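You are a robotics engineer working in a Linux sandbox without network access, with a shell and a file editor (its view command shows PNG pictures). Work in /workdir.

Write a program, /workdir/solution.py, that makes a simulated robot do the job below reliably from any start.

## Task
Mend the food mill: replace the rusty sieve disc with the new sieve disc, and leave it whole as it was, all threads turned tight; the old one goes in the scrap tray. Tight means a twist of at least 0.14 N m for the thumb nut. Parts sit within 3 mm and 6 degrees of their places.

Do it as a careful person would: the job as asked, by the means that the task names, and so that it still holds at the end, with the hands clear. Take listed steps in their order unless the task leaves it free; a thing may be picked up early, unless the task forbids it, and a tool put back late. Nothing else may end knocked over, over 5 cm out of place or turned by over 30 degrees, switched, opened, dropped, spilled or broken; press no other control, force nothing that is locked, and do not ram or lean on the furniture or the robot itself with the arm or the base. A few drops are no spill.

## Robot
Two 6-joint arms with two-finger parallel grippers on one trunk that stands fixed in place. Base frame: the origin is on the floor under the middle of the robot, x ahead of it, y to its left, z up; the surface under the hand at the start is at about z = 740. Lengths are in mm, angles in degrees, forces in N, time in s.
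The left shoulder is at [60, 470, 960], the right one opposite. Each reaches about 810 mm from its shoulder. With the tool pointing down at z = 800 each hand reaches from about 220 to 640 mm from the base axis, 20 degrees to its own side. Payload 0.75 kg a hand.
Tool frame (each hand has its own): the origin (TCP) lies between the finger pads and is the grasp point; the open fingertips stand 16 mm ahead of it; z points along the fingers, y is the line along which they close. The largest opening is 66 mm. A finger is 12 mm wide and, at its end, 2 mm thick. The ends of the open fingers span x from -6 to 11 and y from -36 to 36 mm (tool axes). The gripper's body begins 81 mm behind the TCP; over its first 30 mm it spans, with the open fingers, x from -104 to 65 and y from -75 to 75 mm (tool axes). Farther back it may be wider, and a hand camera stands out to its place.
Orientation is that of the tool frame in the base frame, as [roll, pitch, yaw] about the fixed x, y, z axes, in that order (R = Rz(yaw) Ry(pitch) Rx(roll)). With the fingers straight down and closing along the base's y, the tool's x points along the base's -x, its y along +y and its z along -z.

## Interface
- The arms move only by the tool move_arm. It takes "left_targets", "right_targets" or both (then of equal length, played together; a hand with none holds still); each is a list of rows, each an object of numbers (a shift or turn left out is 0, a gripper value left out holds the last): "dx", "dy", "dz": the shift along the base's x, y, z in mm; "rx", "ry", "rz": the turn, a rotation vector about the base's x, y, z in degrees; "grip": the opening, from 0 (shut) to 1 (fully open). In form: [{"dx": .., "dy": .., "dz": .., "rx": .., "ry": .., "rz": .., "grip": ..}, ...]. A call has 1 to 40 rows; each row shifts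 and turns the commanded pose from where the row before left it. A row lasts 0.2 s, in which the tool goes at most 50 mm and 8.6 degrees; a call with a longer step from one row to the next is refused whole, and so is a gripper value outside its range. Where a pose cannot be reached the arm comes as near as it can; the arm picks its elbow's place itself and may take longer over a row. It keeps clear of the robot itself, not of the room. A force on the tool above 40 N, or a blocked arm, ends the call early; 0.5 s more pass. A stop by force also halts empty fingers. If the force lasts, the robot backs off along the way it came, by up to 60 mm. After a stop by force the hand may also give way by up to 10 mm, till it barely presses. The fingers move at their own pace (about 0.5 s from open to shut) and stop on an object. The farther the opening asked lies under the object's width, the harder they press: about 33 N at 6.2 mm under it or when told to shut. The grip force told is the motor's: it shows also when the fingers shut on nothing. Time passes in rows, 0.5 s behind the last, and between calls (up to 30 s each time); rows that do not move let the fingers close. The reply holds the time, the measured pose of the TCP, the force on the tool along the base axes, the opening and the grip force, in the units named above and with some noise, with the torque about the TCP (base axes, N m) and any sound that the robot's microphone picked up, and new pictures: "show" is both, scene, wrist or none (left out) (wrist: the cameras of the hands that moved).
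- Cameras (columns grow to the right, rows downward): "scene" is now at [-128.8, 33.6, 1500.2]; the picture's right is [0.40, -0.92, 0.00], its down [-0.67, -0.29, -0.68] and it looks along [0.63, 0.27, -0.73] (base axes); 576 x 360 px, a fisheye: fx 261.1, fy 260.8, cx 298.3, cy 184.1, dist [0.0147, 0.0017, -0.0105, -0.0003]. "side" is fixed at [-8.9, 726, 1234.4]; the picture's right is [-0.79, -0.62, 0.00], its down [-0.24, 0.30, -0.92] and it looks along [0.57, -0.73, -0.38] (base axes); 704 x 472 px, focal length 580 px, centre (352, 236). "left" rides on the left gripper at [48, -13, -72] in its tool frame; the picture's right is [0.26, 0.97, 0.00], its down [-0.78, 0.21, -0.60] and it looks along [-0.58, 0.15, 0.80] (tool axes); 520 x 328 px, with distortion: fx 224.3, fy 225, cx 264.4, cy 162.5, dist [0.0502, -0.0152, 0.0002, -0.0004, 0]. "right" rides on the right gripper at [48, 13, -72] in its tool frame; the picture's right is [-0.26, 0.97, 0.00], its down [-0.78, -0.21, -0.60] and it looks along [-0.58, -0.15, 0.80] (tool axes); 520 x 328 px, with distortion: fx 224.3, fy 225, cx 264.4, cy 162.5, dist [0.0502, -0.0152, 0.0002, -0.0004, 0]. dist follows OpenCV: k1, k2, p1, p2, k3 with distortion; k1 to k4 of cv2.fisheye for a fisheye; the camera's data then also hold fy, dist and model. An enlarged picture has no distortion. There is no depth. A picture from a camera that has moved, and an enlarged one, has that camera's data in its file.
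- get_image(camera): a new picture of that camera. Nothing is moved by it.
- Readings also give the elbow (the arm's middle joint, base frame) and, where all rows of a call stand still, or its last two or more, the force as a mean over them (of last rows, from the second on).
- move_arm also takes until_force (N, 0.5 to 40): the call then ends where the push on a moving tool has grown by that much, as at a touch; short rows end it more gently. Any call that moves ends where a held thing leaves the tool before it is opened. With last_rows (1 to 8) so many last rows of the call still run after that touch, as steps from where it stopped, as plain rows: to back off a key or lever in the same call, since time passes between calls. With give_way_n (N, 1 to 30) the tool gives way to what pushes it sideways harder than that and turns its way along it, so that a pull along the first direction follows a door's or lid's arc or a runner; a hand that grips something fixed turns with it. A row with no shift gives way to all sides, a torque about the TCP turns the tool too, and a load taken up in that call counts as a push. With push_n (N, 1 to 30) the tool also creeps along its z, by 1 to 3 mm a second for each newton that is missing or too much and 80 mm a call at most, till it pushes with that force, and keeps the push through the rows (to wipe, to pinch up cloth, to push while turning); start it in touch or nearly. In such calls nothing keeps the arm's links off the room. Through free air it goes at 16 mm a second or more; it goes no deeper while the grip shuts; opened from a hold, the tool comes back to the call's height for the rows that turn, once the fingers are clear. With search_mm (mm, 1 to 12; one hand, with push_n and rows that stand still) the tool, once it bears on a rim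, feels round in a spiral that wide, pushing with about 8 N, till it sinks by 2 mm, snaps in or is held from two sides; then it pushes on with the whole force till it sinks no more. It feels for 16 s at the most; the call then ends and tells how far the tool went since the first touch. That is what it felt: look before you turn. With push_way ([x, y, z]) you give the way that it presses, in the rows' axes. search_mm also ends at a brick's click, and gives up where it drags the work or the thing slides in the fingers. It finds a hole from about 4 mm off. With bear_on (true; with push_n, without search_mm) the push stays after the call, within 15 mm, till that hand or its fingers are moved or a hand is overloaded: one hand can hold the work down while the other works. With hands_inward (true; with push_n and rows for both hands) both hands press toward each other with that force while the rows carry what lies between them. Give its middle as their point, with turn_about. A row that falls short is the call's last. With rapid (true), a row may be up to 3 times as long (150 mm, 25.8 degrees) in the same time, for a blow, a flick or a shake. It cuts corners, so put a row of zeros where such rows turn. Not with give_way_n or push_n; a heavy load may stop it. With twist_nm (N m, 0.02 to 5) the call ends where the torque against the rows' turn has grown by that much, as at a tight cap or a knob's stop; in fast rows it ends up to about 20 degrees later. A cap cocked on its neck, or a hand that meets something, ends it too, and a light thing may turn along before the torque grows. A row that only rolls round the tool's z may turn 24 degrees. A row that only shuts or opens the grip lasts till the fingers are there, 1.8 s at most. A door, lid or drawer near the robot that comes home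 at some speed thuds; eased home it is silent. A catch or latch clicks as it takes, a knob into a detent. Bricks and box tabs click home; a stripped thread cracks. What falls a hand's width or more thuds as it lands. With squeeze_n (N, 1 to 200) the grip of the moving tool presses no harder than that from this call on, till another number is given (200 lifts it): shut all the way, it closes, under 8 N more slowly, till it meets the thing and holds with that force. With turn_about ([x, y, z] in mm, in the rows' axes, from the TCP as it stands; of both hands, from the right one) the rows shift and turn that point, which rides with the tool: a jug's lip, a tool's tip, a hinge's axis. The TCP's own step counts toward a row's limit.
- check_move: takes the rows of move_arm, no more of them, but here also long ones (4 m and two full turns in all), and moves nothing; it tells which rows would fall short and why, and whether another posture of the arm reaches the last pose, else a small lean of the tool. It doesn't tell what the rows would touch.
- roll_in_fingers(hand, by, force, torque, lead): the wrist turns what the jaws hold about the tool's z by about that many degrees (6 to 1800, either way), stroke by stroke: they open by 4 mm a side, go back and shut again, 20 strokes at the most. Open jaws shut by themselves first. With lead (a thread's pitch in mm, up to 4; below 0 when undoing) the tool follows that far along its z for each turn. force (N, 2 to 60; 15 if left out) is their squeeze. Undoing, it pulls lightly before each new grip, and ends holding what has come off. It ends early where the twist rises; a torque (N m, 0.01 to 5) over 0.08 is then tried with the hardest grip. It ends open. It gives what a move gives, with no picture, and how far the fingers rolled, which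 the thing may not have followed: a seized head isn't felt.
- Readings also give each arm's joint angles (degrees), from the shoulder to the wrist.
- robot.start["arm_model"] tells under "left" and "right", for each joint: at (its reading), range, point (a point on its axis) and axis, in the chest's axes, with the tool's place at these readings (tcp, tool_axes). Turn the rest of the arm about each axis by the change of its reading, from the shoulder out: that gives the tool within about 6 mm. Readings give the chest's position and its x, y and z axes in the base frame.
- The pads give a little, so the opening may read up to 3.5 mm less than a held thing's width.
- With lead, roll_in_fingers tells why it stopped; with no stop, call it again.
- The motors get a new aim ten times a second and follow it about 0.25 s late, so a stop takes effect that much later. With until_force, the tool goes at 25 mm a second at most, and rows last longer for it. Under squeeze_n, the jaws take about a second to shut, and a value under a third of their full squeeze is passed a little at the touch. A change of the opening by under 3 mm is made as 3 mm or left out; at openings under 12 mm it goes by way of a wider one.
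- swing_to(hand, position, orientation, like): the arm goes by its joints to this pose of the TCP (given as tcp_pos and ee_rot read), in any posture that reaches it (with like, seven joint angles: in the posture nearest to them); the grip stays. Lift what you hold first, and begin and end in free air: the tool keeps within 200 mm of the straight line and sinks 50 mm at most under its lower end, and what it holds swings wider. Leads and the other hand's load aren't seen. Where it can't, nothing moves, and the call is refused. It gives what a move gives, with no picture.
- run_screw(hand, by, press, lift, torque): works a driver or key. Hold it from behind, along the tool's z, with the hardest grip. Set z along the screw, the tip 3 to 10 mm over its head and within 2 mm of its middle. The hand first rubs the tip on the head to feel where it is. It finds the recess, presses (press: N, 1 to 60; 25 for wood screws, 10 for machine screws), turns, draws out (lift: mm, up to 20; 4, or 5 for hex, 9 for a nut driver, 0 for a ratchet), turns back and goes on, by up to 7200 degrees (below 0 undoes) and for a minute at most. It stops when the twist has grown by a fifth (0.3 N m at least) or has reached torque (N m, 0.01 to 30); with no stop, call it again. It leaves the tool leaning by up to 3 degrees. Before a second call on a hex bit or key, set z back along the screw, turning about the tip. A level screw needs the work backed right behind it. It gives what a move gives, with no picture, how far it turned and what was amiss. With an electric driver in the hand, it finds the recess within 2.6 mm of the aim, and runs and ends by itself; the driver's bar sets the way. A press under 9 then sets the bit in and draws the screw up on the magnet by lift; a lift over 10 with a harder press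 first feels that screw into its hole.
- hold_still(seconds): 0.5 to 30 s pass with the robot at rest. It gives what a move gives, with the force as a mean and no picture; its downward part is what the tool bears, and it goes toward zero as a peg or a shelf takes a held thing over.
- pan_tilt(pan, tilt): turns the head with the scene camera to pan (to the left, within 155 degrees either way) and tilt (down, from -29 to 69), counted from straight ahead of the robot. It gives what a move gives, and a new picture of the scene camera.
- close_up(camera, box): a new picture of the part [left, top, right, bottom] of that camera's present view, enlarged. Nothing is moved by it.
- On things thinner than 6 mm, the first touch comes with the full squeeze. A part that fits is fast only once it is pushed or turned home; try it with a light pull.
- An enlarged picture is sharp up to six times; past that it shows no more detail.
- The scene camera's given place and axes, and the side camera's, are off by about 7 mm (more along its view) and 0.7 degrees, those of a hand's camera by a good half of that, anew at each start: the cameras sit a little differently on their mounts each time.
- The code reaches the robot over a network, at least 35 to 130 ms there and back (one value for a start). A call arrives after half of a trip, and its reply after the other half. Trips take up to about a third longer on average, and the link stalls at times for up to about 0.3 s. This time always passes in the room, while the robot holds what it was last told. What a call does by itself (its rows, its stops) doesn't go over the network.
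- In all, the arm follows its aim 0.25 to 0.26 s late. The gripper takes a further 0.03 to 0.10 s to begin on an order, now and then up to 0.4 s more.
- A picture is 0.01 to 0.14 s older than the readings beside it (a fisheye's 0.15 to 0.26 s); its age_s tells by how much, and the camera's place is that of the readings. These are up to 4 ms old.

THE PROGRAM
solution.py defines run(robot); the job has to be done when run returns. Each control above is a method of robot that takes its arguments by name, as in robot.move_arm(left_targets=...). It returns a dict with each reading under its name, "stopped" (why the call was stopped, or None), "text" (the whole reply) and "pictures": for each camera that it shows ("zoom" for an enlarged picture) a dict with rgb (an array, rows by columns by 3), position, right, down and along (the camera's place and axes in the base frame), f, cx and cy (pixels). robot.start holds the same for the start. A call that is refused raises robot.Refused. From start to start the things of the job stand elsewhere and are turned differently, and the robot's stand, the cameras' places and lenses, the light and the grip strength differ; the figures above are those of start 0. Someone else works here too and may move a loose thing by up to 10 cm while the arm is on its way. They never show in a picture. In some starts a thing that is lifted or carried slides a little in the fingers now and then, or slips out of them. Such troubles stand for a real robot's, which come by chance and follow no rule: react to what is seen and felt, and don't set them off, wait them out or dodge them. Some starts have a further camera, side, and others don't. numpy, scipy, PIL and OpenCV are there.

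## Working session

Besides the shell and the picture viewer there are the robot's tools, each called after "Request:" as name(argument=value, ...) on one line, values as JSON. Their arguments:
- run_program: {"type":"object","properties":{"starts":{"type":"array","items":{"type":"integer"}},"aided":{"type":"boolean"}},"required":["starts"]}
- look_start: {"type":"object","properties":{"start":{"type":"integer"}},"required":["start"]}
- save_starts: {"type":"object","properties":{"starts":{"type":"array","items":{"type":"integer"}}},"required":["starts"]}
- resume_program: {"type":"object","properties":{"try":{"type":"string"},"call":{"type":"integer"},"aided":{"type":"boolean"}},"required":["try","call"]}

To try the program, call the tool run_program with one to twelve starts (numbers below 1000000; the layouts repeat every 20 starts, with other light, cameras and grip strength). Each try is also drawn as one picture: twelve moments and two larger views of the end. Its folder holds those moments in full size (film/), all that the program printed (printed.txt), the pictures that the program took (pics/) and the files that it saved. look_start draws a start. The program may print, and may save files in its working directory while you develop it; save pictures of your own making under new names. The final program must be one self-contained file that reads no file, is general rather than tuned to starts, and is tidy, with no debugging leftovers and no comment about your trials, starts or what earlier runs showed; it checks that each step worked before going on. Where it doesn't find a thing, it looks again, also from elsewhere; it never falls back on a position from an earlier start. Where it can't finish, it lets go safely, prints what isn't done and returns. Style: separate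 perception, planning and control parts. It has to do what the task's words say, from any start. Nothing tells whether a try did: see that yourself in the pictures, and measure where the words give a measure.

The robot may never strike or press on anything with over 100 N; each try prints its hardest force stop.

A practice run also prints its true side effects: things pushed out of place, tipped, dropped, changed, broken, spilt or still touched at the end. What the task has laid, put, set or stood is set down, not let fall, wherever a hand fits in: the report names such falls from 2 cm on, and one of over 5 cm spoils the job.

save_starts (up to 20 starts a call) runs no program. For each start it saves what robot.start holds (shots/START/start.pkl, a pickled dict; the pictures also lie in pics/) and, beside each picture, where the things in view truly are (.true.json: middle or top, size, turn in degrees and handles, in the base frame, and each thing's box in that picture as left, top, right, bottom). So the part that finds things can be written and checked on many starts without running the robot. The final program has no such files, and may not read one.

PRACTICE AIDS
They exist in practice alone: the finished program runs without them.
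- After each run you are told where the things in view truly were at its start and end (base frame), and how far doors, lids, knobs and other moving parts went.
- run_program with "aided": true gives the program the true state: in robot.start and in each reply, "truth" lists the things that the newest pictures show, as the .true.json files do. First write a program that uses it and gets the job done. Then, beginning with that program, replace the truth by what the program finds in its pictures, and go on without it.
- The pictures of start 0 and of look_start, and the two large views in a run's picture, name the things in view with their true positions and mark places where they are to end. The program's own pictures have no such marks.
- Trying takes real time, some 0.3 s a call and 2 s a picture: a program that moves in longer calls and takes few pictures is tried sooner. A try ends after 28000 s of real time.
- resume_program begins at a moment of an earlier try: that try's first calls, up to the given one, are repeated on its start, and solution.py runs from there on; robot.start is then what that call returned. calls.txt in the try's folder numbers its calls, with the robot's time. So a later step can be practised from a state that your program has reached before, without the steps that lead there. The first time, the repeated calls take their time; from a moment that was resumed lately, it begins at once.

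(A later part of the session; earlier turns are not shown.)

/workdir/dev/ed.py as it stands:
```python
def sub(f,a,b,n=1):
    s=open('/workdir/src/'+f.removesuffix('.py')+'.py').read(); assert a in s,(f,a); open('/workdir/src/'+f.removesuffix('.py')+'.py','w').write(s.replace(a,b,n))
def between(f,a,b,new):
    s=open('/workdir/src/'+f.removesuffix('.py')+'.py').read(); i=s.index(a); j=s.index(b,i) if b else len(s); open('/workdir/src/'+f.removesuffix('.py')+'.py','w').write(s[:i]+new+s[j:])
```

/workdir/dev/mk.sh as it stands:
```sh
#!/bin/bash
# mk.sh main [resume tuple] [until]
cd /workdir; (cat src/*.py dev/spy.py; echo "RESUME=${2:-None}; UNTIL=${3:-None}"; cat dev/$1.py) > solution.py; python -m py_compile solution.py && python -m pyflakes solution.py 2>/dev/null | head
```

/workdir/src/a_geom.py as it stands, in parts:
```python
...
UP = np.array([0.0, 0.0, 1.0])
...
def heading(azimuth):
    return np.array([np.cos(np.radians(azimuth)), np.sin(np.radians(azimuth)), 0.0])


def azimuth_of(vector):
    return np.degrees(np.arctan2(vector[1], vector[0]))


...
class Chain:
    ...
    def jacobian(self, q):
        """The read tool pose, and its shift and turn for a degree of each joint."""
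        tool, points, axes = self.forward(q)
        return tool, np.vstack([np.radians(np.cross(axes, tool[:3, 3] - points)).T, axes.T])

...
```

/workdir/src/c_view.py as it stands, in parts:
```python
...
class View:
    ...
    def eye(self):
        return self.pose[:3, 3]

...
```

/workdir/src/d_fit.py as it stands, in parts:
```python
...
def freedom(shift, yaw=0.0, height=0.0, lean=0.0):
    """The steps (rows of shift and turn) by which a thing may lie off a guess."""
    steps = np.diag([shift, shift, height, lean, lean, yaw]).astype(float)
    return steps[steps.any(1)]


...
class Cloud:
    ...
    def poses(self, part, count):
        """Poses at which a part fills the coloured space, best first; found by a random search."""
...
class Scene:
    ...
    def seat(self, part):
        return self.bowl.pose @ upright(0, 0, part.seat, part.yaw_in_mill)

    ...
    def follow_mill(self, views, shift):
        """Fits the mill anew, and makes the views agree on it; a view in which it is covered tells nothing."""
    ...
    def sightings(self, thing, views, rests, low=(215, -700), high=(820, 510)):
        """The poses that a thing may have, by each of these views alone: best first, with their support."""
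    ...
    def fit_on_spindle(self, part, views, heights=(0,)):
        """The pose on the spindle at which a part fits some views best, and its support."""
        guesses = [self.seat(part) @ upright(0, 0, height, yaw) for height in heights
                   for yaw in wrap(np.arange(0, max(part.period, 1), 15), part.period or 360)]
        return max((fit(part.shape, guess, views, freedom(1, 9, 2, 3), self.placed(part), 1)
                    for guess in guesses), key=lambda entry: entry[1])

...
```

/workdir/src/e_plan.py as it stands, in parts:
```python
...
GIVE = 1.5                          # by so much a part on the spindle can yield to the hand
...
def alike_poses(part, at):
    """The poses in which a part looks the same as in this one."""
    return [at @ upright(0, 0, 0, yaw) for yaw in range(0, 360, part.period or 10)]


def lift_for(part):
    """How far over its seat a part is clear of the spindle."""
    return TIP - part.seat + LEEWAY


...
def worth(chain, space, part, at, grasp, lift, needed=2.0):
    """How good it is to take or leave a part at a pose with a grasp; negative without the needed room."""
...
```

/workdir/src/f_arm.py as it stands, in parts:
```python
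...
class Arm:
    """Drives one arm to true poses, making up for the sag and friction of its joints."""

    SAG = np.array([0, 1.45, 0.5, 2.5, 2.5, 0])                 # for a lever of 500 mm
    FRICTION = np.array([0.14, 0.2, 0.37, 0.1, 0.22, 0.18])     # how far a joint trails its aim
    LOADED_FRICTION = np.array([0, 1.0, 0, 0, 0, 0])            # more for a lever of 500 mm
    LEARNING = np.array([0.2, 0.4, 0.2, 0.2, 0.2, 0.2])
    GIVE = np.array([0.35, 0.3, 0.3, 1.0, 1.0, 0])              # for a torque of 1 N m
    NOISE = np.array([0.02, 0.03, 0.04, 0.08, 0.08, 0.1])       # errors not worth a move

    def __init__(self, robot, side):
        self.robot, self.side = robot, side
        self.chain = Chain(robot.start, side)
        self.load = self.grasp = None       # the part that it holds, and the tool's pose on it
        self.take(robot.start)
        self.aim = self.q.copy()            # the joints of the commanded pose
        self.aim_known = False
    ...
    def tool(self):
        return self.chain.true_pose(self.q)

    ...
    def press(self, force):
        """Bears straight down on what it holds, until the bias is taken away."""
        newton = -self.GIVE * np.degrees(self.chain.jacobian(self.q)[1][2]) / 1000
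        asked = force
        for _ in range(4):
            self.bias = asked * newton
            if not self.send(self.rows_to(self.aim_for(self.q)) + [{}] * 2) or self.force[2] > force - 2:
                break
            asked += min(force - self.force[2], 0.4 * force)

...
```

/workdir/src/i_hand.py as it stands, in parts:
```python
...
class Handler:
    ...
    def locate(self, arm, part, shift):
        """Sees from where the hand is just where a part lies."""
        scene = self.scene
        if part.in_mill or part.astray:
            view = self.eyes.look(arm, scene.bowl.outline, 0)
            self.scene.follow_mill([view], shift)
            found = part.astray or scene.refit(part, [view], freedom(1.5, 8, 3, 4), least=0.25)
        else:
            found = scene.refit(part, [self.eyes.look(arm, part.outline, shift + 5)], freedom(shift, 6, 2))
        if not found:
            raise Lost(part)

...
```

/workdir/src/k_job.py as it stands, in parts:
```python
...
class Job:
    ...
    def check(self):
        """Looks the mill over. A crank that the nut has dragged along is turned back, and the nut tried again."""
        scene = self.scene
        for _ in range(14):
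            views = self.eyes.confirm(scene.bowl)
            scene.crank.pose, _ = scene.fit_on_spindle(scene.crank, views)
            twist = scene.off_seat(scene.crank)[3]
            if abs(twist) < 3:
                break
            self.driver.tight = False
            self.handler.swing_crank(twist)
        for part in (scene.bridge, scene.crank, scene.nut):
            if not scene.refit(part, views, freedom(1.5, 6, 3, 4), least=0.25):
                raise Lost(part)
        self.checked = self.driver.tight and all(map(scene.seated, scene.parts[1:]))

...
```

```bash
cd /workdir; cat src/e_plan.py src/g_team.py src/h_eyes.py
```

```text
# =============================================================================
# Planning: grasps, places, viewpoints and routes
# =============================================================================

TILT = 26.0                         # the hand leans by this, so that the spindle passes its palm
SPARE = 14.0                        # how much wider than a hub the fingers open
HOVER = 45.0                        # the hand waits this far over a grasp
LEEWAY = 25.0                       # room round a carried part, which may slide in the fingers
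GIVE = 1.5                          # by so much a part on the spindle can yield to the hand
UPRIGHT = 15.0                      # a part that leans more than this has fallen over
MIDWAY = np.array([300, 0, BENCH])  # both arms reach the bench round here
WORKTOP = (238, -600), (680, 490)   # corners of the part of the bench where things may be put


def ease(chain, *tools):
    """How comfortably an arm reaches all these poses; negative where it doesn't."""
    least = np.inf
    for tool in tools:
        q = chain.posture(tool)
        room = chain.room(q)
        if room < 3:
            return -1.0
        least = min(least, min(room, 25) * (1 - abs(q[3]) / 250 - abs(q[5]) / 600))
    return least


def grasp_at(hold, azimuth, tilt, roll=0):
    """The tool's pose in a part's frame, when the pads lie on either side of a point."""
    return pose(hold, hand_axes(azimuth, tilt, roll)) @ pose(-PAD)


def standing(part):
    """A part's pose without the little lean that it may have."""
    if part.astray or lean_of(part.pose) > UPRIGHT:
        return part.pose
    return upright(*carry(part.pose, (0, 0, part.grip)) - part.grip * UP, yaw_of(part.pose))


def alike_poses(part, at):
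    """The poses in which a part looks the same as in this one."""
    return [at @ upright(0, 0, 0, yaw) for yaw in range(0, 360, part.period or 10)]


def lift_for(part):
    """How far over its seat a part is clear of the spindle."""
    return TIP - part.seat + LEEWAY


def way_out(scene, part):
    """How far a part has to be lifted from where it lies."""
    if part.in_mill:
        return lift_for(part) - scene.off_seat(part)[1]
    if part.astray:
        return max(HOVER, BENCH + RIM + LEEWAY - part.outline[:, 2].min())
    space = Space(scene.placed(part))
    needed = min(space.room([part.placed], 5, 0) - 1, 4)
    return next((height - 5 for height in np.arange(10, HOVER + 1, 5)
                 if space.room([(part.shape, raised(part.pose, height))], 5, 0) < needed), HOVER)


def worth(chain, space, part, at, grasp, lift, needed=2.0):
    """How good it is to take or leave a part at a pose with a grasp; negative without the needed room."""
    tool = at @ grasp
    if tool[2, 2] > -0.3:
        return -1.0
    comfort = ease(chain, tool, raised(tool, lift))
    if comfort < 0:
        return -1.0
    room, own = 10.0, Space([(part.shape, at)])
    for height in (0, 10, 22, 45, max(lift, 60)):
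        hand = hand_at(raised(tool, height), part.width + SPARE)
        room = min(room, space.room(hand, 10, BENCH - 3), 10 if own.room(hand, 4, 0) > 0.5 else 0)
        if room < needed:
            return -1.0
    return comfort + room + own.room(hand_at(tool, part.width + SPARE), 4, 0)


def best_seat(chain, space, scene, part, grasp, needed=2.0):
    """The worth of seating a part with a grasp, and the pose for it; rather just as it was than only alike."""
    options = [(worth(chain, space, part, at, grasp, lift_for(part), needed) * (0.1 if index and part.period else 1), at)
               for index, at in enumerate(alike_poses(part, scene.seat(part)))]
    return max(options, key=lambda option: option[0])


def grasps_for(chain, space, part, at, lift):
    """The grasps that take an upright part at a pose, with their worth, best first."""
    grasps = [grasp_at(part.holds[0], azimuth, TILT) for azimuth in range(0, 360, 10)]
    options = [(worth(chain, space, part, at, grasp, lift), grasp) for grasp in grasps]
    return sorted((option for option in options if option[0] > 0), key=lambda option: -option[0])


def grasp_for_seat(chain, space, scene, part, at):
    """The best grasp that takes a part at a pose and also seats it, or None."""
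    options = grasps_for(chain, space, part, at, HOVER)
    if part.period:
        options = [(min(value, best_seat(chain, space, scene, part, grasp)[0]), grasp) for value, grasp in options]
    value, grasp = max(options, key=lambda option: option[0], default=(-1, None))
    return grasp if value > 0 else None


def places_for(chain, scene, space, part, grasp, near, rest=np.eye(4)):
    """Poses on the bench at which a held part can be left, those near a point first."""
    spots = grid(*WORKTOP, 20)
    reach = np.linalg.norm((spots - chain.shoulder)[:, :2], axis=1)
    cost = np.linalg.norm((spots - near)[:, :2], axis=1) + 0.8 * np.abs(reach - 420)
    for thing in scene.things:
        if thing.pose is not None and thing is not part:
            low = carry(thing.pose, thing.shape.skin[::4])
            gaps = np.linalg.norm(spots[:, None, :2] - low[:, :2], axis=2).min(1)
            gaps[np.linalg.norm((spots - thing.pose[:3, 3])[:, :2], axis=1) < 80] = 0
            cost += np.where(gaps < 40, np.inf, 3 * np.maximum(min(part.radius, 55) + 55 - gaps, 0))
    options = [(cost[i] + 0.7 * abs(swerve), i, swerve) for i in np.flatnonzero((reach < 680) & np.isfinite(cost))
               for swerve in (0, 30, -30, 60, -60, 90, -90)]
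    facing = azimuth_of((rest @ grasp)[:3, 2])
    for _, i, swerve in sorted(options)[:600]:
        at = upright(*spots[i], azimuth_of(spots[i] - chain.shoulder) + swerve - facing) @ rest
        outline = carry(at, part.shape.corners)[:, :2]
        if ((outline >= WORKTOP[0]) & (outline <= WORKTOP[1])).all() and (
                space.room([(part.shape, at)], 30, 0) > 18 and worth(chain, space, part, at, grasp, HOVER) > 12):
            yield at


def regrasps(chain, scene, space, part, at, lift, rests):
    """Grasps on a fallen part at a pose, each with a place on the bench where it leaves it in one of these rests."""
    def handy(tool):
        return tool[2, 2] < -0.35 and abs(tool[2, 1]) < 0.55

    if any(space.room([(part.shape, raised(at, height))], 3, 0) < -2 for height in np.arange(15, lift, 10)):
        return
    grasps = [grasp_at(hold, azimuth, tilt, roll) for hold in part.holds for azimuth in range(0, 360, 10)
              for tilt in range(0, 180, 13) for roll in (0, 180)]
    options = [(worth(chain, space, part, at, grasp, lift), grasp) for grasp in grasps if handy(at @ grasp)]
    options = sorted(((value - 20 * abs((at @ grasp)[2, 1]), grasp) for value, grasp in options if value > 0),
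                     key=lambda option: -option[0])
    for rest in rests:
        ways = [(grasp, alike_rest) for _, grasp in options for alike_rest in alike_poses(part, rest)
                if handy(alike_rest @ grasp) and Space([]).room(hand_at(alike_rest @ grasp, OPEN), 1, 0) > 0]
        for grasp, alike_rest in ways[::len(ways) // 20 + 1]:
            places = places_for(chain, scene, space, part, grasp, at[:3, 3], alike_rest)
            yield from ((grasp, place) for place in itertools.islice(places, 1))


def righting(chains, scene, space, part):
    """An arm's chain, a grasp on a fallen part and a place to leave it at; or None.

    The part then lies more nearly upright, or else so that a further step can make it so.
    """
    def steps(at, lift, rests):
        return ((chain, *step) for chain in chains for step in regrasps(chain, scene, space, part, at, lift, rests))

    def better(at):
        return [rest for rest in rests if lean_of(rest) < max(lean_of(at) - UPRIGHT, 1)]

    rests, lift = sorted(rests_of(part), key=lean_of), way_out(scene, part)
    best = next(steps(part.pose, lift, better(part.pose)), None)
    for step in [] if best else itertools.islice(steps(part.pose, lift, rests), 0, 40, 4):
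        if next(steps(step[2], HOVER, better(step[2])), None):
            return step
        best = best or (step if part.astray else None)
    return best


def viewpoints(chain, space, point, distance, elevations):
    """Postures from which an arm's camera sees a point: (comfort, the camera's place, joints)."""
    mount = chain.mount()
    sight = mount[:3, :3] @ unit(np.array([0, -0.25, 1]))
    radial, found = azimuth_of(point - chain.shoulder), []
    for elevation in elevations:
        for azimuth in radial + np.arange(-105, 106, 15):
            for roll in (0, 35, -35):
                axes = hand_axes(azimuth, 67 - elevation, roll)
                tool = pose(point - axes @ (distance * sight + mount[:3, 3]), axes)
                comfort = ease(chain, tool)
                if comfort > 4 and space.room(hand_at(tool, OPEN), 25) > 20:
                    found.append((comfort - abs(roll) / 10, carry(tool, mount[:3, 3]), chain.posture(tool)))
    return found


def sweep(start, goal):
    """Joint readings along the even way between two postures."""
    count = int((np.abs(goal - start) / (3.5, 3.5, 4, 7, 7, 7.5)).max()) + 1
    return [start + (goal - start) * i / count for i in range(1, count + 1)]


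def straight(chain, q, shift):
    """Joint readings from a posture along a straight shift, as far as the arm can."""
    tool, path = chain.true_pose(q), [q]
    count = int(np.ceil(np.linalg.norm(shift) / 20))
    for i in range(1, count + 1):
        q = chain.true_joints(shifted(tool, shift * i / count), q)
        if chain.room(q) < 1:
            break
        path.append(q)
    return path


def route(chain, room, start, goal, margin):
    """Joint readings that lead to a posture and keep some room (a function of the joints); or None.

    Less than the margin will do on the way out of a tight place, and if there is no other way.
    """
    def clear(path, needed):
        return all(room(q) >= needed for q in path)

    def way_up(q, height):
        for aside in [np.zeros(3)] + [far * heading(azimuth) for far in (40, 80) for azimuth in range(0, 360, 45)]:
            path = straight(chain, q, aside)
            path += straight(chain, path[-1], max(height - chain.true_pose(q)[2, 3], 0) * UP)[1:]
            if clear(path, min(12, room(q) - 2)):
                return path

    ways = {}
    for needed in (0.8 * margin, min(10, room(start) - 2, room(goal) - 2)):
        for folded, height in itertools.product((False, True), (0, 830, 880, 930, 980, 1040, 1100)):
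            if height not in ways:
                ways[height] = way_up(start, height), way_up(goal, height)
            up, down = ways[height]
            if up and down:
                stops = [up[-1], *[np.r_[q[0], 5, 70, 0, 85, q[5]] for q in (start, goal) if folded], down[-1]]
                across = [q for a, b in zip(stops, stops[1:]) for q in sweep(a, b)]
                if clear(across, needed):
                    return up[1:] + across + down[::-1][1:]


def stroke_range(chain, nut):
    """How an arm can best turn the nut: the hand's tilt, and its azimuths as a run of tens."""
    for tilt in (0, 8, 16, 24):
        runs, last = [[]], None
        for azimuth in range(-360, 361, 10):
            tool = stroke_pose(nut, azimuth, tilt)
            q = chain.posture(raised(tool, 12))
            fine = chain.room(q) > 3 and chain.room(chain.posture(tool)) > 3
            if not fine or (last is not None and np.abs(q - last).max() > 25):
                runs.append([])
            if fine:
                runs[-1].append(azimuth)
            last = q if fine else None
        run = max(runs, key=len)
        if len(run) >= 9:
            spare = max(len(run) - 31, 0) // 2
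            return tilt, run[spare:len(run) - spare]
    return None, []


def stroke_pose(nut, azimuth, tilt):
    """The tool's pose for turning the nut."""
    return pose(nut[:3, 3] + (9.5 + tilt / 10) * UP, hand_axes(azimuth, tilt)) @ pose((0, 0, -PAD[2]))


def posture_over(chain, tool, height):
    """A posture at some height over a pose; near the end of the arm's reach, the fingers lean outward."""
    outward = azimuth_of(tool[:3, 3] - chain.shoulder)
    for lean in (0, 4, 8, 12):
        q = chain.posture(displaced(tool, np.r_[height * UP, lean * heading(outward - 90)]))
        if chain.room(q) > 3:
            return q


def resting_posture(chain):
    """Where an arm waits, out of the way and out of the head's sight."""
    return chain.posture(pose((300, 430 * np.sign(chain.shoulder[1]), 1050), hand_axes(0, 0)))


def calibration_postures(chain, space):
    """Postures that show the bench from many sides, with each joint at many angles."""
    side = np.sign(chain.shoulder[1])
    for x, y, z, azimuth, tilt, roll in [
            (330, 380, 1000, 40, 0, 0), (400, 430, 930, -20, 20, -70), (300, 330, 920, 100, 22, 110),
            (430, 300, 1040, 40, 25, 130), (380, 200, 1000, 80, 25, 100), (300, 160, 1060, -60, 15, -10),
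            (400, 80, 1010, 60, 15, 0), (330, 30, 1000, 40, 25, -130), (420, 150, 1060, -10, 25, -160),
            (400, 280, 950, -60, 28, -130), (440, 380, 960, 40, 25, 140), (290, 250, 1080, 210, 20, -170)]:
        tools = [pose((x, side * y, z + more), hand_axes(-side * azimuth, tilt, -side * roll)) for more in (0, 40)]
        for tool in tools:
            if chain.room(chain.posture(tool)) > 3 and space.room(hand_at(tool, OPEN), 40) > 35:
                yield chain.posture(tool)
                break


class Team:
    """Both arms, and their ways round the things and round each other."""

    def __init__(self, robot, scene):
        self.scene = scene
        self.arms = [Arm(robot, "right"), Arm(robot, "left")]

    def other(self, arm):
        return self.arms[arm is self.arms[0]]

    def holder(self, part):
        return next((arm for arm in self.arms if arm.load is part), None)

    def nearest_first(self, point):
        """Both arms, an empty one before a laden one."""
        return sorted(self.arms, key=lambda arm: (bool(arm.load), np.linalg.norm(arm.chain.shoulder - point)))

    def things(self, *left_out):
        """The room that the robot's body and the things on the bench leave."""
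        return Space([(BODY, np.eye(4))] + self.scene.placed(*left_out, *(arm.load for arm in self.arms)))

    def gap(self, arm, q):
        """The room between an arm in a posture and the other one."""
        other = self.other(arm)
        return np.linalg.norm(arm.spine(q)[:, None] - other.spine(other.q), axis=2).min() - 155

    def way(self, arm, q):
        """A route to a posture, past the things and the other arm; or None."""
        other = self.other(arm)
        space = Space([(BODY, np.eye(4))] + self.scene.placed(arm.load, other.load) + other.bodies(other.tool))
        margin = LEEWAY if arm.load else 18.0

        def room(joints):
            return min(space.room(arm.bodies(arm.chain.true_pose(joints)), margin), self.gap(arm, joints))
        return route(arm.chain, room, arm.q, q, margin) if self.gap(arm, q) > 15 else None

    def travel(self, arm, q):
        """Brings an arm to a posture; the other one makes way if it has to."""
        if q is None:
            raise Trouble(f"the {arm.side} arm can't reach its goal")
        path, other = self.way(arm, q), self.other(arm)
        if not path:
            if not self.way(other, resting_posture(other.chain)):
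                self.retire(arm)
            self.retire(other)
            path = self.way(arm, q)
        self.go(arm, path)

    def go(self, arm, path):
        if not path:
            raise Trouble(f"there is no clear way for the {arm.side} arm")
        if not arm.follow(path):
            raise Trouble(f"the {arm.side} arm was stopped on its way")

    def retire(self, arm):
        if np.abs(arm.q - resting_posture(arm.chain)).max() > 3:
            self.go(arm, self.way(arm, resting_posture(arm.chain)))

    def rest(self):
        for arm in sorted(self.arms, key=lambda arm: not self.way(arm, resting_posture(arm.chain))):
            self.retire(arm)


# =============================================================================
# Looking: which pictures to take, and what to learn from them
# =============================================================================

class Eyes:
    """Takes pictures and keeps the scene up to date."""

    def __init__(self, robot, team, scene):
        self.robot, self.team, self.scene = robot, team, scene

    def look(self, arm, points=None, margin=12.0):
        view, other = arm.look(points, margin), self.team.other(arm)
        view.hands += hand_at(other.tool, other.opening)
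        return view

    def overviews(self):
        """Enlarged pictures of the bench from the head, with the arms out of the way."""
        self.team.rest()
        lens = View(self.robot.pan_tilt(pan=0, tilt=52)["pictures"]["scene"])
        return [View(self.robot.close_up(camera="scene", box=box_round(
            lens, box((220, 800), (y - 260, y + 260), (BENCH, BENCH + 100)), 0))["pictures"]["zoom"])
                for y in (-370, 0, 370)]

    def tour(self, middle):
        """Pictures of the bench from the hands, one after another, beginning near a point."""
        spots = grid((320, -520), (700, 360), 220)
        for spot in sorted(spots, key=lambda spot: np.linalg.norm(spot - middle)):
            for arm in self.team.nearest_first(spot):
                options = viewpoints(arm.chain, self.team.things(), spot, 330, (65,))
                if options:
                    self.team.travel(arm, max(options, key=lambda option: option[0])[2])
                    yield [self.look(arm)]
                    break

    def survey(self):
        """Finds the things, calibrates the arms, and learns how the mill is put together."""
        scene = self.scene
        for arm in self.team.arms:
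            arm.swing(resting_posture(arm.chain))
        views = self.overviews()
        for thing in (scene.bowl, scene.leaflet, scene.tray, scene.new):
            found = self.scene.sightings(thing, views, [np.eye(4)])
            if found and found[0][1] > 0.15:
                thing.pose = found[0][0]
        self.calibrate()
        views = self.confirm(scene.bowl)
        for part in (scene.bridge, scene.nut, scene.old, scene.crank, scene.paddle):
            part.in_mill, part.pose = True, scene.seat(part)
            if part in (scene.crank, scene.paddle):
                part.pose, _ = self.scene.fit_on_spindle(part, views)
                part.yaw_in_mill = yaw_of(inverse(scene.bowl.pose) @ part.pose)
        for thing in (scene.new, scene.tray):
            self.confirm(thing)

    def calibrate(self):
        views = []
        for arm in self.team.arms:
            for q in calibration_postures(arm.chain, self.team.things()):
                self.team.travel(arm, q)
                views.append(arm.look())
            self.team.travel(arm, resting_posture(arm.chain))
        if calibrate({arm.side: arm.chain for arm in self.team.arms}, views) > 0.6:
            raise Trouble("the hands' cameras could not be calibrated")

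    def circle(self, thing, count, elevations):
        """Pictures of a thing's place from several sides, by a hand that can get there.

        The first one shows what tells the thing: all of it, or the mill's handle.
        """
        middle = carry(thing.pose, (0, 0, thing.height / 2))
        telling = thing.outline if thing.core is None else carry(thing.pose, thing.core[::len(thing.core) // 40])
        for arm in self.team.nearest_first(middle):
            options = viewpoints(arm.chain, self.team.things(), middle, 190 + min(thing.radius, 100), elevations)
            options = [(comfort - 100 * self.scene.covered(thing, middle[None], eye)[0], azimuth_of(middle - eye), q)
                       for comfort, eye, q in options]
            views, sides = [], []

            def merit(option):
                value, side, q = option
                if sides:
                    return value + 0.4 * min(90, *(abs(wrap(side - other)) for other in sides))
                return value + 40 * in_sight(arm.lens(q), telling, []).mean()

            while options and len(views) < count:
                _, side, q = max(options, key=merit)
                self.team.travel(arm, q)
                sides.append(side)
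                views.append(self.look(arm, thing.outline, 40 * (thing.radius < 150)))
            if views:
                return views
        return []

    def inspect(self, thing, elevations=(40, 55, 70)):
        """Has a close look at a thing; gives the views if they show it near its pose."""
        if thing.pose is None:
            return None
        views = self.circle(thing, 2, elevations)
        at, support = self.scene.identify(thing, views)
        if support < (0.4 if thing.seat else 0.33):
            return None
        self.scene.put(thing, at)
        return views

    def peer(self, part):
        """Looks into the bowl from all sides for a part; gives the views if they show it."""
        scene = self.scene
        part.in_mill = part.in_mill and scene.off_seat(part)[1] < part.gates[0] - 3
        part.pose, part.astray = scene.seat(part) if part.in_mill else None, False
        views = self.circle(scene.bowl, 4, (55, 70))
        scene.follow_mill(views, 8)
        if scene.paddle.in_mill:
            scene.paddle.pose, _ = scene.fit_on_spindle(scene.paddle, views)
        return views if scene.search_bowl(part, views) else None

    def find(self, thing):
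        """Looks all over for a thing that isn't where it was; gives the views that show it, or None."""
        def follow_up(views):
            for guess, support in self.scene.sightings(thing, views, rests_of(thing))[:4]:
                if support > 0.2 and all(np.linalg.norm(guess[:3, 3] - spot) > 35 for spot in tried):
                    tried.append(guess[:3, 3])
                    self.scene.put(thing, guess)
                    confirmed = self.inspect(thing)
                    if confirmed:
                        return confirmed

        middle, tried = np.zeros(3) if thing.pose is None else thing.pose[:3, 3], []
        searches = [lambda: follow_up(self.overviews()), lambda: thing.seat and self.peer(thing)]
        over_bowl = thing.seat and (thing.pose is None or self.scene.off_seat(thing)[0] < 130)
        for search in searches[::-1] if over_bowl else searches:
            views = search()
            if views:
                return views
        return next(filter(None, map(follow_up, self.tour(middle))), None)

    def confirm(self, thing, elevations=(40, 55, 70)):
        """Close views of a thing, wherever it now is."""
        views = self.inspect(thing, elevations) or self.find(thing)
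        if not views:
            raise Trouble(f"the {thing.name} is nowhere to be seen")
        return views

    def post(self, worker):
        """Has the other arm watch the top of the mill, across the worker's line of sight; None if it can't."""
        watcher = self.team.other(worker)
        top = carry(self.scene.bowl.pose, (0, 0, 140))
        along = azimuth_of(top - worker.camera[:3, 3])

        def crossing(eye):
            return abs(np.sin(np.radians(azimuth_of(top - eye) - along)))

        x, y, depth = carry(inverse(watcher.camera), top)
        if 260 < depth < 400 and max(abs(x), abs(y + 0.25 * depth)) < 40 and crossing(watcher.camera[:3, 3]) > 0.7:
            return watcher
        for distance in (310, 380):
            options = viewpoints(watcher.chain, self.team.things(), top, distance, (20, 28))
            for _, _, q in sorted(options, key=lambda option: -option[0] - 30 * crossing(option[1])):
                path = self.team.gap(watcher, q) > 35 and self.team.way(watcher, q)
                if path:
                    self.team.go(watcher, path)
                    return watcher

    def watch(self, watcher, *parts):
        """A picture of the mill's upper half and of these parts."""
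        top = carry(self.scene.bowl.pose, box((-100, 100), (-70, 70), (RIM,)))
        return self.look(watcher, np.vstack([top, carry(self.scene.bowl.pose, [(0, 0, TIP + 10)]),
                                             *[part.outline for part in parts]]), 5)

    def check_grip(self, arm, views, share=1.0):
        """Sees how the held part sits in the fingers; False if the views don't show it there."""
        part = arm.load
        if not self.scene.refit(part, views, share * slips(part, arm.tool), least=0.28):
            return False
        arm.grasp = inverse(part.pose) @ arm.tool
        return True
```

```bash
cd /workdir/dev; cat > e1.py <<'E'
from ed import *
sub('f_arm','''    NOISE = np''','''    SKEW = 0.3                                                  # how much a push downward also draws inward
    NOISE = np''')
sub('f_arm','''        newton = -self.GIVE * np.degrees(self.chain.jacobian(self.q)[1][2]) / 1000
''','''        way = self.SKEW * heading(azimuth_of(self.tool[:3, 3] - self.chain.shoulder)) - UP
        newton = self.GIVE * np.degrees(way @ self.chain.jacobian(self.q)[1][:3]) / 1000
''')
sub('k_job','freedom(1.5, 6, 3, 4)','freedom(1.5, 6, 0, 4)')
sub('e_plan','GIVE = 1.5                          #','SLACK = 1.5                         #')
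sub('k_job','-GIVE)','-SLACK)')
sub('e_plan','''    options = [(worth(chain, space, part, at, grasp, lift_for(part), needed) * (0.1 if index and part.period else 1), at)
               for index, at in enumerate(alike_poses(part, scene.seat(part)))]
    return max(options, key=lambda option: option[0])
''','''    poses = alike_poses(part, scene.seat(part))
    values = np.array([worth(chain, space, part, at, grasp, lift_for(part), needed) for at in poses])
    values[1:] *= 0.1 if part.period else 1
    return values.max(), poses[values.argmax()]
''')
sub('i_hand','''            self.scene.follow_mill([view], shift)''','''            scene.follow_mill([view], shift)''')
sub('j_nut','''        self.scene.follow_mill([view], shift)''','''        scene.follow_mill([view], shift)''')
sub('h_eyes','found = self.scene.sightings(thing, views, [np.eye(4)])','found = scene.sightings(thing, views, [np.eye(4)])')
sub('h_eyes','part.pose, _ = self.scene.fit_on_spindle(part, views)','part.pose, _ = scene.fit_on_spindle(part, views)')
E
python e1.py; cd ..; awk 'length>120{print FILENAME": "FNR}' src/*.py; cat src/d_fit.py | sed -n 200,461p
```

```text
class Cloud:
    """The space in and over the bowl, and how much each cell of it shows a colour from all sides."""

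    SPACING, LOW, HIGH, EMPTY = 3.0, np.array([-120, -120, 30]), np.array([120, 120, 171]), -0.6

    def __init__(self, colour, views, bowl, others):
        self.bowl, self.cells = bowl, lattice(self.LOW, self.HIGH, self.SPACING)
        self.size = ((self.HIGH - self.LOW) / self.SPACING).astype(int) + 1
        points, heights = carry(bowl, self.cells), self.cells[:, 2]
        tints = np.array([sample(tint(view, colour), view.project(points).reshape(self.size[0], -1, 2)).ravel()
                          for view in views])
        free = np.linalg.norm(self.cells[:, :2], axis=1) < np.where(heights > RIM, 115, inner_radius(heights))
        likely = free & ((tints > 0).sum(0) >= 2)
        seen = np.array([in_sight(view, points[likely], others) for view in views])
        votes = np.minimum(tints, 1.5 * tints)[:, likely] * seen
        self.evidence = np.full(len(points), self.EMPTY)
        self.evidence[likely] = np.maximum(votes.sum(0) / (seen.sum(0) + 1), self.EMPTY)

    def poses(self, part, count):
        """Poses at which a part fills the coloured space, best first; found by a random search."""
        chance, random = np.maximum(self.evidence, 0) ** 2, np.random.default_rng(0)
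        if np.count_nonzero(chance) < 20:
            return []
        core, shell = (random.choice(points, 100) - part.middle for points in (part.core, part.shape.layer(-5, -2.5)))

        def score(turns, places):
            points = np.vstack([core, shell]) @ turns.transpose(0, 2, 1) + places[:, None]
            cells = np.clip(np.rint((points - self.LOW) / self.SPACING).astype(int), 0, self.size - 1)
            values = self.evidence.reshape(self.size)[tuple(cells.transpose(2, 0, 1))]
            return values[:, :100].mean(1) - 0.4 * values[:, 100:].mean(1)

        turns = Rotation.from_quat(random.normal(size=(20000, 4))).as_matrix()
        places = (random.choice(self.cells, len(turns), p=chance / chance.sum())
                  - np.einsum("nij,nj->ni", turns, random.choice(core, len(turns))))
        keep = np.argsort(-score(turns, places))[:600]
        turns, places, scores = turns[keep], places[keep], score(turns[keep], places[keep])
        for size in np.geomspace(1, 0.2, 50):
            new_turns = Rotation.from_rotvec(random.normal(0, 0.25 * size, places.shape)).as_matrix() @ turns
            new_places = places + random.normal(0, 4 * size, places.shape)
            new_scores = score(new_turns, new_places)
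            better = new_scores > scores
            turns[better], places[better], scores[better] = new_turns[better], new_places[better], new_scores[better]
        chosen = []
        for i in np.argsort(-scores):
            at = self.bowl @ pose(places[i], turns[i]) @ pose(-part.middle)
            if len(chosen) < count and not any(alike(part, at, other, 8, 20) for other in chosen):
                chosen.append(at)
        return chosen


def every_way_up(part, guesses):
    """Poses of a round part at the first few places of some guesses, with its axis in all directions."""
    spots = []
    for spot in (carry(at, part.middle) for at in guesses):
        if all(np.linalg.norm(spot - other) > 12 for other in spots):
            spots.append(spot)
    return [pose(spot, turn((0, 0, azimuth)) @ turn((0, lean, 0))) @ pose(-part.middle)
            for spot in spots[:3] for lean in range(0, 181, 30)
            for azimuth in np.linspace(0, 360, int(1 + 11 * np.sin(np.radians(lean))), endpoint=False)]


def fit_fallen(part, guesses, views, others):
    """The best fit of a fallen part from some rough guesses, and its support; it lies on something, not in it."""
    space, found = Space(others), [(at, 0.0) for at in guesses]
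    for shift, angle in ((8, 16), (4, 10), (2, 5)):
        found = [max(fit(part.shape, at, views, wobble(part, at, shift, angle), others, 1 + (shift < 8)),
                     (at, support), key=lambda entry: entry[1]) for at, support in found]
        borne = [entry for entry in found if -4 - shift < space.room([(part.shape, entry[0])], 8) < shift / 2 + 1.5]
        found = sorted(borne, key=lambda entry: -entry[1])[:5]
    return found[0] if found else (None, 0.0)


def alike(thing, first, second, shift, angle):
    """Whether two poses of a thing differ by less than this, its symmetry aside."""
    between = inverse(first) @ second
    twist = abs(wrap(yaw_of(between), thing.period)) if thing.period else 0.0
    return np.linalg.norm(between[:3, 3]) < shift and max(lean_of(between), twist) < angle


def nearest_alike(thing, at, former):
    """Of the poses that look like this one, that which is turned least from a former one."""
    twist = yaw_of(inverse(at) @ former)
    return at @ upright(0, 0, 0, twist - wrap(twist, thing.period) if thing.period else twist)


def grid(low, high, spacing, height=BENCH):
    xs, ys = (np.arange(a, b + 1e-6, spacing) for a, b in zip(low[:2], high[:2]))
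    return np.stack(np.meshgrid(xs, ys, [height]), -1).reshape(-1, 3)


def rests_of(thing):
    """The ways in which a thing can lie on the bench, as poses at the origin; upright first."""
    if not thing.seat:
        return [np.eye(4)]
    corners = thing.shape.corners
    hulls = [ConvexHull(solid.corners) for solid in thing.shape.solids]
    centre = np.average([hull.points.mean(0) for hull in hulls], axis=0, weights=[hull.volume for hull in hulls])
    hull, rests = ConvexHull(corners), [np.eye(4)]
    for plane in hull.equations:
        face = corners[np.abs(corners @ plane[:3] + plane[3]) < 0.8]
        rotation = Rotation.align_vectors([-UP], [plane[:3]])[0].as_matrix()
        rim = cv2.convexHull((face @ rotation.T)[:, :2].astype(np.float32))
        stable = cv2.pointPolygonTest(rim, tuple((rotation @ centre)[:2]), True) > -1
        if stable and not any(same_rest(thing, rotation[2], rest[2, :3]) for rest in rests):
            rests.append(pose(-plane[3] * UP, rotation))
    return rests


def same_rest(thing, first, second):
    """Whether two ways up, in a thing's frame, are about the same but for its symmetry."""
    twist = azimuth_of(first) - azimuth_of(second)
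    return first @ turn((0, 0, twist - (wrap(twist, thing.period) if thing.period else 0))) @ second > np.cos(0.3)


class Scene:
    """What is known of the things on the bench."""

    def __init__(self):
        self.bowl = Thing("food mill", bowl_shape(), "any", 360)
        self.bowl.core = Shape(HANDLE).layer(0.5, np.inf)
        self.tray = Thing("scrap tray", tray_shape(), "steel", 90)
        self.leaflet = Thing("leaflet", leaflet_shape(), "steel", 360)
        self.old = Thing("rusty disc", disc_shape(), "rust", 0, seat=33, grip=15, width=20.2)
        self.new = Thing("new disc", disc_shape(), "steel", 0, seat=33, grip=15, width=20.2)
        self.paddle = Thing("paddle", paddle_shape(), "steel", 120, seat=37, grip=66, width=18.2,
                            holds=[(0, 0, 78), (0, 0, 52)], bore=22.7)
        self.bridge = Thing("bridge", bridge_shape(), "any", 180, seat=92, grip=12.5, width=31.9,
                            holds=[(0, 0, 16.5), (0, 0, 8)], passes=(125, 103))
        self.crank = Thing("crank", crank_shape(), "red", 360, seat=125, grip=12.5, width=23.6,
                           holds=[(0, 0, 8), KNOB])
        self.nut = Thing("thumb nut", nut_shape(), "black", 0, seat=146, grip=11.5, width=29.9,
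                         holds=[(0, 0, 8)], rest=6, passes=(TIP,))
        self.parts = [self.old, self.new, self.paddle, self.bridge, self.crank, self.nut]
        self.things = [self.bowl, self.tray, self.leaflet, *self.parts]

    def placed(self, *left_out):
        return [thing.placed for thing in self.things if thing.pose is not None and thing not in left_out]

    def seat(self, part):
        return self.bowl.pose @ upright(0, 0, part.seat, part.yaw_in_mill)

    def carried_by(self, thing):
        return [part for part in self.parts if (part.in_mill or part.astray) and thing is self.bowl]

    def covered(self, thing, points, eye):
        """Which of these points the mill or the leaflet hides from an eye that looks for a thing."""
        hidden = np.zeros(len(points), bool)
        for other in (self.bowl, self.leaflet):
            if other is not thing and other.pose is not None:
                back = inverse(other.pose)
                hidden |= other.shape.hides(carry(back, eye), carry(back, points), 3)
        return hidden

    def evident(self, thing, at, views):
        """From 0 to 1, how well the views show a part, or the mill's red handle, in its colour at a pose."""
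        if thing.core is None:
            return 1.0
        points, colour = carry(at, thing.core[::len(thing.core) // 300 + 1]), thing.colour if thing.seat else "red"
        shares = [(sample(colour_mask(view, colour).astype(np.uint8), view.project(points)[None], False)[0]
                   * in_sight(view, points, self.placed(thing))).mean() for view in views]
        return min(max(shares) / 0.4, 1.0)

    def put(self, thing, at):
        """Takes a thing to be at a pose; the mill takes its parts along."""
        if thing.pose is not None:
            at = nearest_alike(thing, at, thing.pose)
        for part in self.carried_by(thing):
            part.pose = at @ inverse(thing.pose) @ part.pose
        thing.pose = at

    def refit(self, thing, views, steps, least=0.33):
        """Fits a thing anew, round its known pose; False if the pictures don't confirm it."""
        at, support = fit(thing.shape, thing.pose, views, steps, self.placed(thing))
        if support >= least:
            self.put(thing, at)
        return support >= least

    def anchor(self, view):
        """Shifts a view so that it sees the mill just where that is known to be."""
        steps = np.c_[3 * view.pose[:3, :2].T, np.zeros((2, 3))]
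        at, support = fit(*self.bowl.placed, [view], steps, self.placed(self.bowl), tries=1)
        if support > 0.4:
            view.pose = shifted(view.pose, (self.bowl.pose - at)[:3, 3])

    def follow_mill(self, views, shift):
        """Fits the mill anew, and makes the views agree on it; a view in which it is covered tells nothing."""
        views = [view for view in views if len(seen_edges(*self.bowl.placed, view, self.placed(self.bowl))[0]) > 10]
        if views and not any(self.refit(self.bowl, [view], freedom(shift, shift / 2 + 1)) for view in views):
            raise Lost(self.bowl)
        if len(views) > 1:
            for view in views:
                self.anchor(view)
            self.refit(self.bowl, views, freedom(1, 1))

    def sightings(self, thing, views, rests, low=(215, -700), high=(820, 510)):
        """The poses that a thing may have, by each of these views alone: best first, with their support."""
        spacing = float(np.clip(thing.radius / 6, 3, 10))
        spots, found = grid(low, high, spacing), []
        for view, rest in itertools.product(views, rests):
            seen = spots[view.inside(view.project(spots), 10)]
            seen = seen[~self.covered(thing, seen + 0.4 * thing.height * UP, view.eye)]
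            turns = [upright(0, 0, 0, yaw) @ rest
                     for yaw in np.arange(0, 360 if lean_of(rest) % 179 > 1 else max(thing.period, 1), 8)]
            for guess in scan(thing, view, turns, seen, spacing, 5 if rest is rests[0] else 3) if len(seen) else []:
                at, support = fit(thing.shape, guess, [view], freedom(1.3 * spacing, 6), self.placed(thing))
                found.append((at, support * self.evident(thing, at, [view])))
        others = Space(self.placed(thing, *self.carried_by(thing)))
        return sorted((entry for entry in found if others.room([(thing.shape, entry[0])], 5, 0) > -12),
                      key=lambda entry: -entry[1])

    def identify(self, thing, views):
        """The pose near its known one at which a thing fits some close views best, and its support."""
        origin, others = thing.pose[:3, 3], self.placed(thing)
        reach = 35 + (thing.radius if thing.seat else 0)
        guesses = [at for at, _ in self.sightings(thing, views, rests_of(thing), origin - reach, origin + reach)[:8]]
        found = [fit(thing.shape, guess, views, freedom(3, 3, 3 * bool(thing.seat)), others) for guess in guesses]
        if thing.seat:
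            flip = pose(thing.middle, turn((180, 0, 0))) @ pose(-thing.middle)
            at, support = fit_fallen(thing, guesses + [at @ flip for at in guesses if not thing.period], views, others)
            found += [(at, support - 0.04)] if support else []
        else:
            found.append(fit(*thing.placed, views, freedom(8, 5), others))
        return max(((at, support * self.evident(thing, at, views)) for at, support in found),
                   key=lambda entry: entry[1], default=(None, 0.0))

    def fit_on_spindle(self, part, views, heights=(0,)):
        """The pose on the spindle at which a part fits some views best, and its support."""
        guesses = [self.seat(part) @ upright(0, 0, height, yaw) for height in heights
                   for yaw in wrap(np.arange(0, max(part.period, 1), 15), part.period or 360)]
        return max((fit(part.shape, guess, views, freedom(1, 9, 2, 3), self.placed(part), 1)
                    for guess in guesses), key=lambda entry: entry[1])

    def search_bowl(self, part, views):
        """Sees if a part is on the spindle, or else loose in or on the bowl; False if the views show neither."""
        needed = 0.22 if part.in_mill else 0.32
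        threaded, support = self.fit_on_spindle(part, views, (0, 4, 8, 12))
        support *= self.evident(part, threaded, views)
        guesses = Cloud(part.colour, views, self.bowl.pose, self.placed(part)).poses(part, 30)
        guesses = every_way_up(part, guesses) if part.radius < 20 else guesses[:15]
        part.pose, loose_support = fit_fallen(part, guesses, views, self.placed(part))
        if loose_support < max(0.36, support + 0.04):
            part.pose = threaded if support > needed else None
        if part.pose is None:
            part.in_mill = False
            return False
        shift, _, lean, _ = self.off_seat(part)
        part.in_mill = shift < 5 and lean < 20
        part.astray = not part.in_mill
        return True

    def off_seat(self, part):
        """A part's shift across the spindle, its height over its seat, its lean and its twist."""
        between = inverse(self.seat(part)) @ part.pose
        twist = wrap(yaw_of(between), part.period) if part.period else 0.0
        return np.linalg.norm(between[:2, 3]), between[2, 3], lean_of(between), twist

    def seated(self, part):
        """Whether a part lies as it should when it has been put on the spindle."""
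        if not part.in_mill:
            return False
        shift, height, lean, twist = self.off_seat(part)
        return shift < 4 and height < part.rest + 2.5 and lean < 7 and (abs(twist) < 4 or part is self.crank)
```

```bash
cd /workdir; bash dev/mk.sh m_job
```

```text
(no output)
```

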